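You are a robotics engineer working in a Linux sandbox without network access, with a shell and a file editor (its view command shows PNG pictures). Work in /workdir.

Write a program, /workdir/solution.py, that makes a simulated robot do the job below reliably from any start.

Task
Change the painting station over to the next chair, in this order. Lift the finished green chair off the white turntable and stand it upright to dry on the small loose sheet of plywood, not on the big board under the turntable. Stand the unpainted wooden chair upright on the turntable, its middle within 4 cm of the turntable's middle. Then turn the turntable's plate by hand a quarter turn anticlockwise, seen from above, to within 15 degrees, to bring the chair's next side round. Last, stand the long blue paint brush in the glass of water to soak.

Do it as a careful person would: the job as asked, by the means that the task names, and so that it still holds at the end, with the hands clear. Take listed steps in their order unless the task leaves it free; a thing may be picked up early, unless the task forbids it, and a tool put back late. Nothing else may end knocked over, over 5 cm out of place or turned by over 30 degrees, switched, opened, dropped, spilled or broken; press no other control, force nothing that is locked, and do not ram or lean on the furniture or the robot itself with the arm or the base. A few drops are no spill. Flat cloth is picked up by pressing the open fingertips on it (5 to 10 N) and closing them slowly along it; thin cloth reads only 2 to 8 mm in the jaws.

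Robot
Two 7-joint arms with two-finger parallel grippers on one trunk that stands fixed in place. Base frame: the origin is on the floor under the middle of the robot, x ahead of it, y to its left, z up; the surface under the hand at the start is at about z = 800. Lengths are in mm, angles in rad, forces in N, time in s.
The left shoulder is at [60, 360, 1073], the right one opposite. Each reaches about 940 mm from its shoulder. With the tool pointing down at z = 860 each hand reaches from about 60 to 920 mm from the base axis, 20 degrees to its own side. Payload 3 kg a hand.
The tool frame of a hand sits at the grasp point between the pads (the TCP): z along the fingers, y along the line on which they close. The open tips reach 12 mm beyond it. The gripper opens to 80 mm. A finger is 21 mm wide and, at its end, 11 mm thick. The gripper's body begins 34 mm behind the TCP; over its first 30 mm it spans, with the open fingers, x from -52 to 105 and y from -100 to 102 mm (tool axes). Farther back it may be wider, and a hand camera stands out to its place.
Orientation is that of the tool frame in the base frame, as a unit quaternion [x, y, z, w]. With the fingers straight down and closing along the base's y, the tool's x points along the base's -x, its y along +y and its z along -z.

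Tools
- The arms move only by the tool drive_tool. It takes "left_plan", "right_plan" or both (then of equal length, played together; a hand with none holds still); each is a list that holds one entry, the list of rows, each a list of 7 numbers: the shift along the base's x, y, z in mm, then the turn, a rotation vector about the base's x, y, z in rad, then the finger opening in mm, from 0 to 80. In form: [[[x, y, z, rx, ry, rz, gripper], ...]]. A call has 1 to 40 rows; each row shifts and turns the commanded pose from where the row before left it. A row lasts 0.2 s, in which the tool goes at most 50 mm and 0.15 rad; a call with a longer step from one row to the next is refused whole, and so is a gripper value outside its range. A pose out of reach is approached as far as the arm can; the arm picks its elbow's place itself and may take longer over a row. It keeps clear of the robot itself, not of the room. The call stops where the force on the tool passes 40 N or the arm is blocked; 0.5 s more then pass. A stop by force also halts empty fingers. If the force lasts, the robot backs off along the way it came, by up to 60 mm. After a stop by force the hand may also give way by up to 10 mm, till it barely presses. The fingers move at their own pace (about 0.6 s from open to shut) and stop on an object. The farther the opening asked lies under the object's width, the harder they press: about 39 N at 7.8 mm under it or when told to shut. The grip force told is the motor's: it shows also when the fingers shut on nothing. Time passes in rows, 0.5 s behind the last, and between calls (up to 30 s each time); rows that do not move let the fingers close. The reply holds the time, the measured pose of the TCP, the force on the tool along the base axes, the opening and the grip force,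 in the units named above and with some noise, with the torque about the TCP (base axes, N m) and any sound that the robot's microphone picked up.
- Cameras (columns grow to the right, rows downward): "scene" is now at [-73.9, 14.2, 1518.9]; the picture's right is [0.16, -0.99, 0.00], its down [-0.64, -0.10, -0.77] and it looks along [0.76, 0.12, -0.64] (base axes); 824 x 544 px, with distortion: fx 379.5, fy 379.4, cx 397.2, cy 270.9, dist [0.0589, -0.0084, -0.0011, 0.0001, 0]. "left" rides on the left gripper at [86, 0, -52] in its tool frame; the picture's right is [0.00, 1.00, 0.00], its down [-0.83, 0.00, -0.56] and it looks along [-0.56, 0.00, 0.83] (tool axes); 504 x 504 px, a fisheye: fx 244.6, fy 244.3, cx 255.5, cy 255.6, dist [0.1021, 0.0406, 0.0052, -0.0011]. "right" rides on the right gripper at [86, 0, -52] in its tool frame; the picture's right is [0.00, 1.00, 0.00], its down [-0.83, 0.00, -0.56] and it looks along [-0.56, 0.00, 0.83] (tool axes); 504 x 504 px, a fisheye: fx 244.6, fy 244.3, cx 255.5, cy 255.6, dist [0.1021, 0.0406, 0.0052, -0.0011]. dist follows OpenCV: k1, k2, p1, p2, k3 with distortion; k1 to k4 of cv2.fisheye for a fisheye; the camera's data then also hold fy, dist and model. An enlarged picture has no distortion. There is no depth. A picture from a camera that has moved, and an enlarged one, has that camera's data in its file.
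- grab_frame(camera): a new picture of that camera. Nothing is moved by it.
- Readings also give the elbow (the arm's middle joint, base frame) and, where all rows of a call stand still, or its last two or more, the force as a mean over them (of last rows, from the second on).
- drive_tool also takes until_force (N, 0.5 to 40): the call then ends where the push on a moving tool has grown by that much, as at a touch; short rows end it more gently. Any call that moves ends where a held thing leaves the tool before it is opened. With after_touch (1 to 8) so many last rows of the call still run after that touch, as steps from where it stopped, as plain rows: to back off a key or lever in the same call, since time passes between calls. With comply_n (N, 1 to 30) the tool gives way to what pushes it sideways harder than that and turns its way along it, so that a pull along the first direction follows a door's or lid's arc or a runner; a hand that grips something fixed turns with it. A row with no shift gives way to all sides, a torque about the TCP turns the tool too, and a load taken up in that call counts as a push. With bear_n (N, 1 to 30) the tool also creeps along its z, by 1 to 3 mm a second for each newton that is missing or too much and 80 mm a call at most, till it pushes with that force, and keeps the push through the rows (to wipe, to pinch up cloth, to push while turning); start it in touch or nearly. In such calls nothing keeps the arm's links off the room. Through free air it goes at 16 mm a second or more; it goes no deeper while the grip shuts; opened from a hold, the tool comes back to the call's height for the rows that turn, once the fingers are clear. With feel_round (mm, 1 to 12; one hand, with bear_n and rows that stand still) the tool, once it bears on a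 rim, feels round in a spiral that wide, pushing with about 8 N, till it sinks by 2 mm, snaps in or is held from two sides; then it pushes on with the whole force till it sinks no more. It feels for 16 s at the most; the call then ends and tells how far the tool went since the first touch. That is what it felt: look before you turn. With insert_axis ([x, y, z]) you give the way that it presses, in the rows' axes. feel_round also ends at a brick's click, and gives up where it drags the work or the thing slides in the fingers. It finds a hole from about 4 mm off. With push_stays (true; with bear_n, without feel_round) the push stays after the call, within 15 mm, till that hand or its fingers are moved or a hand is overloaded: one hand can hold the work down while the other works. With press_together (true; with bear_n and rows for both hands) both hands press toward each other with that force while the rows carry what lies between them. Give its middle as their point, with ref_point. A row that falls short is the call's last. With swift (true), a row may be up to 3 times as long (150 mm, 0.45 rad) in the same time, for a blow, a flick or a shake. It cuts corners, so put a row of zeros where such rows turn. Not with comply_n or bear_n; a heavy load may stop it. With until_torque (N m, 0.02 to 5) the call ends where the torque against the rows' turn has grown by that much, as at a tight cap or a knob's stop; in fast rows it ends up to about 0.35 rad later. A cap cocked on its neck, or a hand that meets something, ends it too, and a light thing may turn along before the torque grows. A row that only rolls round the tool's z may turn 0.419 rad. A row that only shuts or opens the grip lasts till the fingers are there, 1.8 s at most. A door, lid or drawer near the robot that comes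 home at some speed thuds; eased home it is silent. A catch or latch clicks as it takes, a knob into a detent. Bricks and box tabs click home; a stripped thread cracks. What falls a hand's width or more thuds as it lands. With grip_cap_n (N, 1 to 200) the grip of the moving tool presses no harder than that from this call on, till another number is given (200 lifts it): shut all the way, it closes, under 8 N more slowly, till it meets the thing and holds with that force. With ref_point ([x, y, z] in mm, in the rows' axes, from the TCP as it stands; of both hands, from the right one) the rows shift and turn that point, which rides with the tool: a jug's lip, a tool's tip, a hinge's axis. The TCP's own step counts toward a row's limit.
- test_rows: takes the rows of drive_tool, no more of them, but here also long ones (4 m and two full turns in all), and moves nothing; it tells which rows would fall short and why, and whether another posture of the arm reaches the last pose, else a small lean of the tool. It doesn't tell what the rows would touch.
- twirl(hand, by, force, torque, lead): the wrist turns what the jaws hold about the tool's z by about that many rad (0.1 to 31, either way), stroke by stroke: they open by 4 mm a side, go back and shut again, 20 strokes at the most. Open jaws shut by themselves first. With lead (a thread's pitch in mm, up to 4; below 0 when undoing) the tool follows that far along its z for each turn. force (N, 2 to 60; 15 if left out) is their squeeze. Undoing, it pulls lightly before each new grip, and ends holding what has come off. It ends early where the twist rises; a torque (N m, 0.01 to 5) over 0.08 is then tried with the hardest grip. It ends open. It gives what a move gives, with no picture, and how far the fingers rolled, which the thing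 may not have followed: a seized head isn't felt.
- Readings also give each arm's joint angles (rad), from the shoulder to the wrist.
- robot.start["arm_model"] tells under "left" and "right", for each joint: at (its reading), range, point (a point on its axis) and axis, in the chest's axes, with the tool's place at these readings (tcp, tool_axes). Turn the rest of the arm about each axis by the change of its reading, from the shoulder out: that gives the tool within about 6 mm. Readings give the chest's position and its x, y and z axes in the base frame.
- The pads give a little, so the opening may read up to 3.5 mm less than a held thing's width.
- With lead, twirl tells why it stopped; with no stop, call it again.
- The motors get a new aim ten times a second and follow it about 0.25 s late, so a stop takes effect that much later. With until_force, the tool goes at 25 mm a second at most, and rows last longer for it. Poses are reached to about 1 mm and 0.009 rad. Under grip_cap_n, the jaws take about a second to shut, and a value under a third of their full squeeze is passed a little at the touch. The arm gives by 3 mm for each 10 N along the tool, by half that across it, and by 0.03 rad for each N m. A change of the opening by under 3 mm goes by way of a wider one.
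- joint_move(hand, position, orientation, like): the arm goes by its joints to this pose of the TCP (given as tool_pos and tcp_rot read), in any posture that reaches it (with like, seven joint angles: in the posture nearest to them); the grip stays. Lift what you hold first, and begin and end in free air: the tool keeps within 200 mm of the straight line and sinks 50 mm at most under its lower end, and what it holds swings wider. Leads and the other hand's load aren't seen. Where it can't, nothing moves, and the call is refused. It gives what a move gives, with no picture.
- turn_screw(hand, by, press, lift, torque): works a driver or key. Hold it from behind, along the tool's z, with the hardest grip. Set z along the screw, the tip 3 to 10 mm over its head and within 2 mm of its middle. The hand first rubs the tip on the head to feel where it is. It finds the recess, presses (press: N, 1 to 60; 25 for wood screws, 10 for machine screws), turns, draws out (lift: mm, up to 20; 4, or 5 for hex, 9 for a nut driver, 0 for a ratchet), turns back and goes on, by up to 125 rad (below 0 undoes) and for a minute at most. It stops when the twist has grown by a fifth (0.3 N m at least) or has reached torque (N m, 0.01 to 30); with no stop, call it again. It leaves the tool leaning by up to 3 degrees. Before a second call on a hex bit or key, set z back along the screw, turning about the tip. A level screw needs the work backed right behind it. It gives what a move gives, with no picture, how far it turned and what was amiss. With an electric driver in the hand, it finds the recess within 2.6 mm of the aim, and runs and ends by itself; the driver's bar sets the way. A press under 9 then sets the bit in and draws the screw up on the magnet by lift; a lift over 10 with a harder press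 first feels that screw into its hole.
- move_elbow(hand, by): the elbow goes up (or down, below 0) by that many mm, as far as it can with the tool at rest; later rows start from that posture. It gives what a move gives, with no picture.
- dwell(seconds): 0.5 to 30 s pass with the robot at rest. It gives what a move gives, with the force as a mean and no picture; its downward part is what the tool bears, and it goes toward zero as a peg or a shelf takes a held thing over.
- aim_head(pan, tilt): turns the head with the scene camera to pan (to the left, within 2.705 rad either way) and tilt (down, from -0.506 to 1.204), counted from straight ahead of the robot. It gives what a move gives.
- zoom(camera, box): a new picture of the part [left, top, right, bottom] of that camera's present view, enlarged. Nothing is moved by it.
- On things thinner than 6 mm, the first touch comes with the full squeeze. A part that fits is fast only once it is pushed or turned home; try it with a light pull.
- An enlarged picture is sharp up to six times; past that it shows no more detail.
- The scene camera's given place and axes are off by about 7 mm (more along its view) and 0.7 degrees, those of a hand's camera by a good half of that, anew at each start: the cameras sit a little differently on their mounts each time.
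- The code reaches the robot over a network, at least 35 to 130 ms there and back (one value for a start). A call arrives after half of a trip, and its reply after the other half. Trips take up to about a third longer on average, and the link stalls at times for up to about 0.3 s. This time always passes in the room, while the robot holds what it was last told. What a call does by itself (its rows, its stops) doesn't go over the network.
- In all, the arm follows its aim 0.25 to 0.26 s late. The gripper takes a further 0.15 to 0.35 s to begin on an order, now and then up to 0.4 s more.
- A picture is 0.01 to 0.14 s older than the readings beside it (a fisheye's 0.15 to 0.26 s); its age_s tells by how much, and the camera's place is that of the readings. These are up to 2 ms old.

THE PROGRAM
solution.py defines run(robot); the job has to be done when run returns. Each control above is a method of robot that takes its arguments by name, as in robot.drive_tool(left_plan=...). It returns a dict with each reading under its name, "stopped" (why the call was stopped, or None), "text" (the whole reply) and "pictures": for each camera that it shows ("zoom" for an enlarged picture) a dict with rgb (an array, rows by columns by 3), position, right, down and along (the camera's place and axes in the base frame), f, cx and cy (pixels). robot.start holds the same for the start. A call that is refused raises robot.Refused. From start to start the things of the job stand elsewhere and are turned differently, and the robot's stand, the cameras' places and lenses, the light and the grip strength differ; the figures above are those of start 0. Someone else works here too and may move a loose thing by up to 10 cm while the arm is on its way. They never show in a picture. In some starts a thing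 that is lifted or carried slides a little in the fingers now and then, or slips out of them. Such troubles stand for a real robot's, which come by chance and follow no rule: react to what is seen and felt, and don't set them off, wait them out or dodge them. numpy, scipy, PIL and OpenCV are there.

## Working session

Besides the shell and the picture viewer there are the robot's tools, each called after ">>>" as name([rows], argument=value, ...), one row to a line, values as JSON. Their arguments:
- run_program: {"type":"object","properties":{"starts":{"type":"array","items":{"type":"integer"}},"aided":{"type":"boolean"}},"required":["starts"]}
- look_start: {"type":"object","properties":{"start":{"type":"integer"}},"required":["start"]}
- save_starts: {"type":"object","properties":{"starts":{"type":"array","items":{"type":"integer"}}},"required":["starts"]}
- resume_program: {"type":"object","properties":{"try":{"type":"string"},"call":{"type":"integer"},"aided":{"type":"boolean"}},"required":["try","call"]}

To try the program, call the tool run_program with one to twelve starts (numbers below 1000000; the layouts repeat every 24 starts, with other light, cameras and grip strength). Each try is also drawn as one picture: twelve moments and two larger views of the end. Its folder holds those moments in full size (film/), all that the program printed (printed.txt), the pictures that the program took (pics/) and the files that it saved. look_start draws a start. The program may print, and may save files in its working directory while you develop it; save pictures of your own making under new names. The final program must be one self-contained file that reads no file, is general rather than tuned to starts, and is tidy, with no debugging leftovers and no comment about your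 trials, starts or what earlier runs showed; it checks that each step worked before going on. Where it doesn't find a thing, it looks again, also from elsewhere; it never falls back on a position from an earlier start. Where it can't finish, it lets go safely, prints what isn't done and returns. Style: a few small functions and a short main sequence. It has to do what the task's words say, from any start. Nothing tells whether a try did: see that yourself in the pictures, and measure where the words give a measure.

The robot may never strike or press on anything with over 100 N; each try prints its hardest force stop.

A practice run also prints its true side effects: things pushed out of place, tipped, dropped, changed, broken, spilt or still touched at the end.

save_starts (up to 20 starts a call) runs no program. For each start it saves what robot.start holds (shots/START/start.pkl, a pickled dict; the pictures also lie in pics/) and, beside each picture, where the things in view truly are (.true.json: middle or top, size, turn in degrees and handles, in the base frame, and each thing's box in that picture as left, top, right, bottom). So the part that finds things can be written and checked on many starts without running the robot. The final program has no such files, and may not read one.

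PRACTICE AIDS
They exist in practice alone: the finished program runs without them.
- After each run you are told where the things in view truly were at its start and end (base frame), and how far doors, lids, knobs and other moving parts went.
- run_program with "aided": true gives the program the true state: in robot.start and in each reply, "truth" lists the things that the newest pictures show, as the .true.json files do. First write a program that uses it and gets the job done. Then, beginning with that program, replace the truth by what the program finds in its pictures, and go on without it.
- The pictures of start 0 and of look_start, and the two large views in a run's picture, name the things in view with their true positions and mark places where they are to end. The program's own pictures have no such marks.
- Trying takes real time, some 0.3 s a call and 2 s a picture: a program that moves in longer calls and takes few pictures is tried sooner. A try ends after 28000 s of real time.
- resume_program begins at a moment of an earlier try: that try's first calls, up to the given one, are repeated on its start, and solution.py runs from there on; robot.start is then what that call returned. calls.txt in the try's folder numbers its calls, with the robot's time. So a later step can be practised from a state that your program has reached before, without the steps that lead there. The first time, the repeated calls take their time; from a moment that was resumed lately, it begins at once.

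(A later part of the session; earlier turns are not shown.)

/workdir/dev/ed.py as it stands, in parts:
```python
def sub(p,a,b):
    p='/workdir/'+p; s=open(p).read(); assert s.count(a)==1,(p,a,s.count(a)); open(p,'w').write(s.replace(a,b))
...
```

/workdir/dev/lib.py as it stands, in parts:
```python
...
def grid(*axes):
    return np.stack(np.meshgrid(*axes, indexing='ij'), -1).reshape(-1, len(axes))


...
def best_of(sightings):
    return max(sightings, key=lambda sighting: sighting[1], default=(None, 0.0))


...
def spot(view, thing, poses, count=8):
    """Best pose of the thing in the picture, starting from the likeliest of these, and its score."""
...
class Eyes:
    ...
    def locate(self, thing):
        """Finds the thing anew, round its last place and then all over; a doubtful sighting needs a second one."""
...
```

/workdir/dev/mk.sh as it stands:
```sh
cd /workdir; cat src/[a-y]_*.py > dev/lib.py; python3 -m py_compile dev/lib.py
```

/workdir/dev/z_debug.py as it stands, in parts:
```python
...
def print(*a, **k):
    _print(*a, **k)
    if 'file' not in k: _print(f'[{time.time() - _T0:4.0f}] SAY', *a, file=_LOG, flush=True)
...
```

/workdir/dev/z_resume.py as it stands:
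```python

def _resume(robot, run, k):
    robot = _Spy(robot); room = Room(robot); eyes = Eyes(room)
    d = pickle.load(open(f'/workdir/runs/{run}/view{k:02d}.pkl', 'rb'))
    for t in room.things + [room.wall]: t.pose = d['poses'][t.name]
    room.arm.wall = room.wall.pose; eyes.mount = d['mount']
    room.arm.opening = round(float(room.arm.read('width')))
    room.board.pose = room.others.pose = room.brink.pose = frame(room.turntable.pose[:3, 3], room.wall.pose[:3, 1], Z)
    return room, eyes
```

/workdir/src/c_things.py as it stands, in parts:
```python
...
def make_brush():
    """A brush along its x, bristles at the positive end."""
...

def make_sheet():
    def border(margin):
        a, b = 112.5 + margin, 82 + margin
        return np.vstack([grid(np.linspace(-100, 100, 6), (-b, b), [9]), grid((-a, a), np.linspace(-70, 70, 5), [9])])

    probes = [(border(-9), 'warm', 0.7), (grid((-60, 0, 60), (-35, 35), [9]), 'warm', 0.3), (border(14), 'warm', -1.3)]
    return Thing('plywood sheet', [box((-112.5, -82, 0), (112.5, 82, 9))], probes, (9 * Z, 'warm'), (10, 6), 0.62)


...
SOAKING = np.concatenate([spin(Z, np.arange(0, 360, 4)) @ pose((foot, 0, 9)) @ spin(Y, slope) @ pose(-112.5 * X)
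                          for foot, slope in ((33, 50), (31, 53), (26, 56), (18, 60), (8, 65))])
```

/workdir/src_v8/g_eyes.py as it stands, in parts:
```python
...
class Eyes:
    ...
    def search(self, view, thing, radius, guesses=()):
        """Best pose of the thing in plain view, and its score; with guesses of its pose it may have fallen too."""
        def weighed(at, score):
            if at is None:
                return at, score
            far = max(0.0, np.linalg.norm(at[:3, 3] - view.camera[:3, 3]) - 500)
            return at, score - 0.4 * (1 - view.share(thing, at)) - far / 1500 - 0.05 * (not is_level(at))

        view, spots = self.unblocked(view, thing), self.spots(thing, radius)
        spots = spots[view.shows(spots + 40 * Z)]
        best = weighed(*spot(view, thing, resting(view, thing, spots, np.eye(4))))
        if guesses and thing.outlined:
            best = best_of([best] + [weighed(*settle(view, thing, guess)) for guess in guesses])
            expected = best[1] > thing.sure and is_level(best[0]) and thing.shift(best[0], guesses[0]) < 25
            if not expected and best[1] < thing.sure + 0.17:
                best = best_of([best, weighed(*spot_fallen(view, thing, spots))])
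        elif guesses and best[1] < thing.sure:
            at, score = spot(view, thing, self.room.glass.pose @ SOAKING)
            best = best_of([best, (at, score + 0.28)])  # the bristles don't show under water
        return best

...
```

```bash
cd /workdir; cat > /tmp/e.py <<'E'
import sys; sys.path.insert(0,'dev')
from ed import *
sub('src/c_things.py','''def make_sheet():''','''def make_handle():
    """What shows of the brush when it stands in the glass."""
    handle = make_brush()
    axis, sides = grid(np.linspace(-106, 30, 14), [0], [0]), grid(np.linspace(-106, 30, 7), (-13, 13), [0])
    handle.probes = [(axis, 'blue', 0.8), (sides, 'blue', -0.8), (axis, 'thin line', 0.6), (sides, 'thin line', -0.6)]
    return handle


def make_sheet():''')
sub('src/g_eyes.py','''            at, score = spot(view, thing, self.room.glass.pose @ SOAKING)
            best = best_of([best, (at, score + 0.28)])  # the bristles don't show under water
''','''            best = best_of([best, spot(view, make_handle(), self.room.glass.pose @ SOAKING)])
''')
E
python /tmp/e.py; sh dev/mk.sh; cat dev/dbg.sh; for r in 241 242 248 251; do echo == $r; W=190 sh dev/lg.sh 038_start$r | grep -B12 -A14 "jaws closed" | grep -v joint | head -34; done
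```

```text
cd /workdir; sh dev/mk.sh && cat dev/lib.py dev/z_debug.py > solution.py && python3 -m py_compile solution.py && python3 -m pyflakes solution.py 2>/dev/null
== 241
[571] track glass True 0.90 [302.4 -147.4 800. ] yaw 0.0 tilt 0.0
[572] track brush True 0.98 [479.7 -101.1 803.6] yaw 90.5 tilt 0.0
[574] #116 drive r t 281.8 [480.2 -137.9 881.5] F [-0.5 0.1 -0.2] w 33.9 
[576] #118 VIEW 24 q [0.41, 0.12, 0.08, 2.48, -0.02, 0.54, -1.07]
[577] track brush True 1.00 [479.5 -98.6 803.6] yaw 90.4 tilt 0.0
[580] #119 drive r t 287.4 [480.3 -137.5 822.6] F [0.9 -0.1 -0.5] w 33.9 {'until_force': 3} 
[583] #120 drive r t 291.8 [479.8 -135.2 812.1] F [-0.6 -0.2 0. ] w 33.9 {'until_force': 2.2} row 19 : FORCE
[584] #121 drive r t 292.5 [479.8 -135.3 813.2] F [-0.6 0.3 0.4] w 33.9 
[585] #122 drive r t 294.7 [479.9 -135.3 813.2] F [0.7 0.5 0.2] w 0.2 
[586] #123 drive r t 296.8 [479.9 -135.3 813.2] F [0.1 0.2 -0.1] w 34.2 
[588] #124 drive r t 298.8 [478.3 -134.9 883.7] F [0.2 -0.1 0.4] w 34.2 
[589] #125 drive r t 300.8 [478.8 -134.9 1082.5] F [0. -0.7 0.4] w 34.2 
[589] pick RAISED Failed('the jaws closed to 0 mm, not on the brush')
[589] SAY Trying again: the jaws closed to 0 mm, not on the brush
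[591] #126 drive r t 303.3 [478.7 -135.1 1082.5] F [0.1 0.4 0.6] w 79.9 
[594] #129 VIEW 25 q [0.36, -0.3, 0.03, 2.36, 0.16, 1.03, -1.26]
[595] search brush 150 0.95 [391.9 -60.9 803.6] yaw 110.8 tilt 0.0
[595] track plywood sheet True 0.73 [332.5 207.5 800. ] yaw -106.1 tilt 0.0
[596] track glass True 0.98 [302.2 -147.7 800. ] yaw 0.0 tilt 0.0
[669] PLAN brush to board ((60), 6, ([60., 0., 9.]), 'z', [0.0, 0.0, -1.0])
[687] #132 VIEW 26 q [0.74, -0.24, 0.11, 2.3, 0.03, 1.07, -1.11]
[688] track plywood sheet True 0.80 [333.8 208.4 800. ] yaw -107.0 tilt 0.0
[688] track glass True 1.02 [302.9 -147.2 800. ] yaw 0.0 tilt 0.0
[688] track green chair True 0.82 [336.3 201.1 894. ] yaw 7.6 tilt 0.0
[689] track brush True 1.00 [392.6 -60.8 803.6] yaw 110.7 tilt 0.0
[691] #133 drive r t 342.5 [370.7 -4.7 881.3] F [-0.7 -0.5 -0.6] w 34.3 
== 242
[780] track glass True 0.84 [291.4 -330. 800. ] yaw 0.0 tilt 0.0
[781] track brush True 0.89 [328.8 -443.3 803.6] yaw -10.5 tilt 0.0
[783] #135 drive r t 381.2 [386.2 -454.2 882.2] F [-0.8 -0.3 0. ] w 33.4 
[785] #137 VIEW 29 q [-0.12, -0.23, -0.18, 2.92, -0.09, 0.45, -3.17]
[785] track brush True 0.94 [328.7 -443. 803.6] yaw -10.3 tilt 0.0
[788] #138 drive r t 386.9 [389.1 -454.1 820.7] F [-0.1 0. 0.2] w 33.4 {'until_force': 3} 
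[790] #139 drive r t 390.9 [387.1 -454.6 812.2] F [-0.5 0.9 0.1] w 33.4 {'until_force': 2.2} row 17 : FORCE
[790] #140 drive r t 391.7 [387.4 -454.6 813.2] F [0.2 0.3 -0.5] w 33.4 
[792] #141 drive r t 393.9 [387.3 -454.5 813.2] F [0.1 -0.2 0.7] w 0.0 
[793] #142 drive r t 396.2 [387.3 -454.6 813.2] F [-0.9 -0.3 -0.3] w 34.0 
[794] #143 drive r t 398.2 [387.6 -454.3 883.1] F [-0.3 0.9 -0.3] w 34.0 
[795] #144 drive r t 400.2 [387.6 -454.5 1082.7] F [0.4 0.1 0.3] w 34.0 
[795] pick RAISED Failed('the jaws closed to 0 mm, not on the brush')
[795] SAY Trying again: the jaws closed to 0 mm, not on the brush
[796] #145 drive r t 402.4 [388.3 -454.7 1082.3] F [1.3 -0.7 0.5] w 80.2 
[801] #149 VIEW 30 q [0.43, -0.63, 0.15, 2.58, -0.46, 1.45, -2.05]
[801] search brush 150 0.90 [340.6 -494.4 803.6] yaw -21.2 tilt 0.0
[802] track glass True 0.93 [292.8 -328.3 800. ] yaw 0.0 tilt 0.0
[803] PLAN brush None
[824] #154 drive r t 429.3 [361.9 -524.4 1090.6] F [0.6 -0.1 0.5] w 0.2 
[826] #155 drive r t 432.1 [361.7 -524.5 886. ] F [0.4 1.2 -0.4] w 0.2 
[827] #156 drive r t 435.5 [361.7 -524.1 833.2] F [-0.4 0.6 0.3] w 0.2 {'until_force': 3} 
== 248
[492] #90 VIEW 17 q [0.1, -0.6, -0.15, 2.61, -0.09, 1.13, 1.3]
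[493] track brush True 0.92 [420.7 -385.7 803.6] yaw 106.3 tilt 0.0
[495] #91 drive r t 232.7 [418.1 -381.4 882.4] F [-0.6 0.5 0.1] w 33.4 
[500] #93 VIEW 18 q [0.1, -0.17, -0.18, 2.86, -0.07, 0.45, 1.27]
[501] track brush True 0.98 [421.8 -383.7 803.6] yaw 105.3 tilt 0.0
[505] #94 drive r t 238.5 [421.8 -377.5 819.4] F [-0.2 -0.3 0. ] w 33.4 {'until_force': 3} 
[508] #95 drive r t 242.1 [421.1 -378.6 812.2] F [-0.6 0.5 1. ] w 33.4 {'until_force': 2.2} row 15 : FORCE
[509] #96 drive r t 242.8 [419.7 -378.7 813. ] F [-0.2 0.2 -0.5] w 33.4 
[511] #97 drive r t 245.0 [420.1 -378.8 812.7] F [-0.3 -0.1 0.6] w 0.0 
[512] #98 drive r t 247.2 [420.1 -378.8 812.7] F [0.3 -0.1 0.1] w 33.8 
[514] #99 drive r t 249.1 [420.1 -378.6 882.5] F [0.7 0.7 -0.3] w 33.8 
[515] #100 drive r t 251.3 [419.7 -379.8 1081.6] F [0.8 -0.6 0.7] w 33.8 
[515] pick RAISED Failed('the jaws closed to 0 mm, not on the brush')
[515] SAY Trying again: the jaws closed to 0 mm, not on the brush
[517] #101 drive r t 253.6 [419. -379.5 1082. ] F [-0.2 0.5 -0.1] w 79.8 
[524] #104 VIEW 19 q [-0.15, -0.6, 0.35, 2.57, 0.07, 1.16, 1.68]
[527] search brush 150 0.93 [465. -357.6 803.6] yaw 97.1 tilt 0.0
[536] PLAN brush to glass ((30), 6, ([-20., 0., 9.]), 'z', [0.0, 0.0, -1.0])
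[547] #110 VIEW 20 q [0.15, -0.45, -0.18, 2.49, -0.09, 1.09, -1.66]
[548] track plywood sheet True 0.74 [349.4 221.4 800. ] yaw -82.3 tilt 0.0
[549] track glass True 1.10 [368.1 -178.5 800. ] yaw 0.0 tilt 0.0
[550] track brush True 0.99 [465.6 -355. 803.6] yaw 96.4 tilt 0.0
[552] #111 drive r t 272.9 [467.7 -376.4 882.6] F [-0.8 -0.2 0.3] w 34.4 
== 251
[412] track glass True 1.13 [231.2 -136.9 800. ] yaw 0.0 tilt 0.0
[414] track brush True 0.94 [407.4 -239.4 803.6] yaw -13.2 tilt 0.0
[416] #87 drive r t 208.2 [382.3 -233.4 882.4] F [-0.2 -0.5 -0.1] w 33.9 
[420] #89 VIEW 18 q [0.34, -0.12, -0.01, 2.74, 0.2, 0.75, 0.39]
[422] track brush True 1.00 [408.7 -238.6 803.6] yaw -13.3 tilt 0.0
[424] #90 drive r t 214.0 [365.2 -229. 824.7] F [-0.9 0.5 -0.1] w 33.9 {'until_force': 3} 
[427] #91 drive r t 218.2 [366.4 -229.5 814.3] F [-1.2 -1.5 0.2] w 33.9 {'until_force': 2.2} row 18 : FORCE
[427] #92 drive r t 219.1 [366.7 -229.5 815.4] F [-0.3 0.1 0. ] w 33.9 
[429] #93 drive r t 221.3 [366.6 -229.5 815.4] F [0. -0.6 0.7] w 0.0 
[430] #94 drive r t 223.5 [366.6 -229.5 815.4] F [0.1 -0.8 -0.9] w 33.7 
[431] #95 drive r t 225.5 [383.6 -231. 882.9] F [0.6 -0.4 0.4] w 33.7 
[433] #96 drive r t 227.6 [382.7 -236.1 1086.8] F [-0.6 0.3 0.2] w 33.7 
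[433] pick RAISED Failed('the jaws closed to 0 mm, not on the brush')
[433] SAY Trying again: the jaws closed to 0 mm, not on the brush
[435] #97 drive r t 230.4 [383.2 -236. 1086.9] F [-0.6 0.4 -0.2] w 79.4 
[441] #101 VIEW 19 q [0.22, -0.61, 0.34, 2.59, 0.07, 1.14, 1.52]
[442] search brush 150 0.97 [394.4 -308.4 803.6] yaw -31.8 tilt 0.0
[444] track glass True 0.99 [230.7 -134.3 800. ] yaw 0.0 tilt 0.0
[455] PLAN brush to glass ((4), 6, ([-44. , 0. , 11.3]), 'z', [-0.22, 0.14, -0.97])
[463] #104 VIEW 20 q [0.16, -0.61, -0.04, 2.59, 0.14, 1.36, 0.64]
[464] track glass True 1.14 [230.9 -136.7 800. ] yaw 0.0 tilt 0.0
[465] track brush True 0.97 [395.1 -310.1 803.6] yaw -31.3 tilt 0.0
[468] #105 drive r t 246.3 [374.3 -297.2 883.7] F [0.6 -0.4 1. ] w 34.4 
[471] #107 VIEW 21 q [0.18, -0.2, -0.04, 2.83, 0.24, 0.73, 0.49]
[473] track brush True 1.00 [395.8 -310. 803.6] yaw -31.0 tilt 0.0
```

```bash
cd /workdir; tail -4 runs/038_start240/calls.txt | cut -c1-150; sh dev/mk.sh; cat dev/lib.py dev/z_debug.py dev/z_resume.py > solution.py; cat >> solution.py <<'E'
def run(robot):
    room, eyes = _resume(robot, '038_start240', 16)
    eyes.locate(room.wooden)
    for step in (move_wooden_chair, turn_plate, soak_brush):
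        step(room, eyes); print('Done', step.__name__)
E
python -m py_compile solution.py
```

```text
65 165.4 s joint_move
66 166.9 s joint_move
67 168.0 s dwell
68 168.1 s grab_frame
```

>>> resume_program(try="038_start240", call=68)

```text
start 240: the program ran to its end; ended at 311 s after 67 calls; force stops 0; side effects: none; picture: runs/039_start240/film.png
truly, at the start (base frame, mm): finished model chair middle [951.0, -306.0, 965.0], turned 132.0 degrees; plywood sheet middle [440.0, 307.0, 804.0], turned -136.0 degrees; small wooden chair middle [696.0, -368.0, 885.0], turned 50.0 degrees; turntable top [973.0, -341.0, 880.0], turned 180.0 degrees; turntable plate middle [973.0, -341.0, 872.0], turned to 0.0 degrees (shut 0.0, open 90.0); blue art brush middle [390.0, -77.0, 805.0], turned 100.0 degrees; rinsing glass middle [544.0, -203.0, 846.0], turned -10.0 degrees; lid of the green paint middle [620.0, 295.0, 845.0], turned 180.0 degrees; pot of green paint middle [620.0, 295.0, 823.0], turned 180.0 degrees; lid of the blue paint middle [700.0, 295.0, 845.0], turned 180.0 degrees; teach arm upper link middle [913.0, 108.0, 927.0], turned to -0.0 degrees (shut 0.0, open 60.0); pot of blue paint middle [700.0, 295.0, 823.0], turned 180.0 degrees; teach arm fore link middle [904.0, 82.0, 890.0], turned to 0.0 degrees (shut 0.0, open 100.0); lid of the red paint middle [780.0, 295.0, 845.0], turned 180.0 degrees; teach arm hand middle [899.0, 98.0, 838.0], turned to 0.0 degrees (shut 0.0, open 110.0); pot of red paint middle [780.0, 295.0, 823.0], turned 180.0 degrees
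truly, at the end (base frame, mm): finished model chair middle [436.0, 314.0, 894.0], turned -151.0 degrees; plywood sheet middle [440.0, 307.0, 804.0], turned -136.0 degrees; small wooden chair middle [979.0, -338.0, 965.0], turned 155.0 degrees; turntable top [973.0, -341.0, 880.0], turned -90.0 degrees; turntable plate middle [973.0, -341.0, 872.0], turned to 90.5 degrees (shut 0.0, open 90.0); blue art brush middle [541.0, -240.0, 902.0], turned 83.0 degrees; rinsing glass middle [544.0, -203.0, 846.0], turned -10.0 degrees; lid of the green paint middle [620.0, 295.0, 845.0], turned 180.0 degrees; teach arm upper link middle [913.0, 108.0, 927.0], turned to -0.0 degrees (shut 0.0, open 60.0); teach arm fore link middle [904.0, 82.0, 890.0], turned to 0.0 degrees (shut 0.0, open 100.0)
truly, parts that move: turntable plate turns from 0 (shut) to 90 (open) degrees: 0 at the start, 0 to 90.7 on the way, 90.5 at the end; teach arm upper link turns from 0 (shut) to 60 (open) degrees: -0 at the start, -0 to -0 on the way, -0 at the end; teach arm fore link turns from 0 (shut) to 100 (open) degrees: 0 at the start, 0 to 0 on the way, 0 at the end; teach arm hand turns from 0 (shut) to 110 (open) degrees: 0 at the start, 0 to 0 on the way, 0 at the end; teach arm swivel turns from 0 (shut) to -45 (open) degrees: -0 at the start, -0 to -0 on the way, -0 at the end; turntable knob turns from -135 (shut) to 135 (open) degrees: -0 at the start, -0 to -0 on the way, -0 at the end; yellow play button slides from 0 (shut) to 1 (open) mm: -0 at the start, -0 to -0 on the way, -0 at the end; power switch turns from 0 (shut) to 28 (open) degrees: 0 at the start, 0 to 0 on the way, 0 at the end
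Done move_wooden_chair
Done turn_plate
Done soak_brush
```

```bash
cd /workdir; sh dev/mk.sh; cp dev/lib.py solution.py; python -m py_compile solution.py; awk 'length>120{print FILENAME": "FNR": "length}' solution.py; grep -n "open(\|pickle\|_log\|#" solution.py | grep -v "# -----"; wc -l solution.py
```

```text
17:HIGH = PLATE_Z + 185  # above everything on the table
18:REACH = 1020  # how far from the shoulder things are sought
265:# The tool's pose on a thing, the opening to come with, the width that the jaws should read, and a cost.
482:# Every way in which a fallen chair might lean on something, in steps of 24 degrees.
485:# The brush's poses when it leans on the rim of the glass, in the glass's frame.
1061:# Ways to set a thing down: its poses on a base, the poses from which the base is looked at before, and their costs.
1063:# Which of a thing's grasps to use, the posture from which to come down to it, and where to take the thing.
1385:        radius = PLATE_RADIUS - 15 - abs(degrees / 2 - turn) / 8  # widening, so that the tips can only slip backward
1490 solution.py
```

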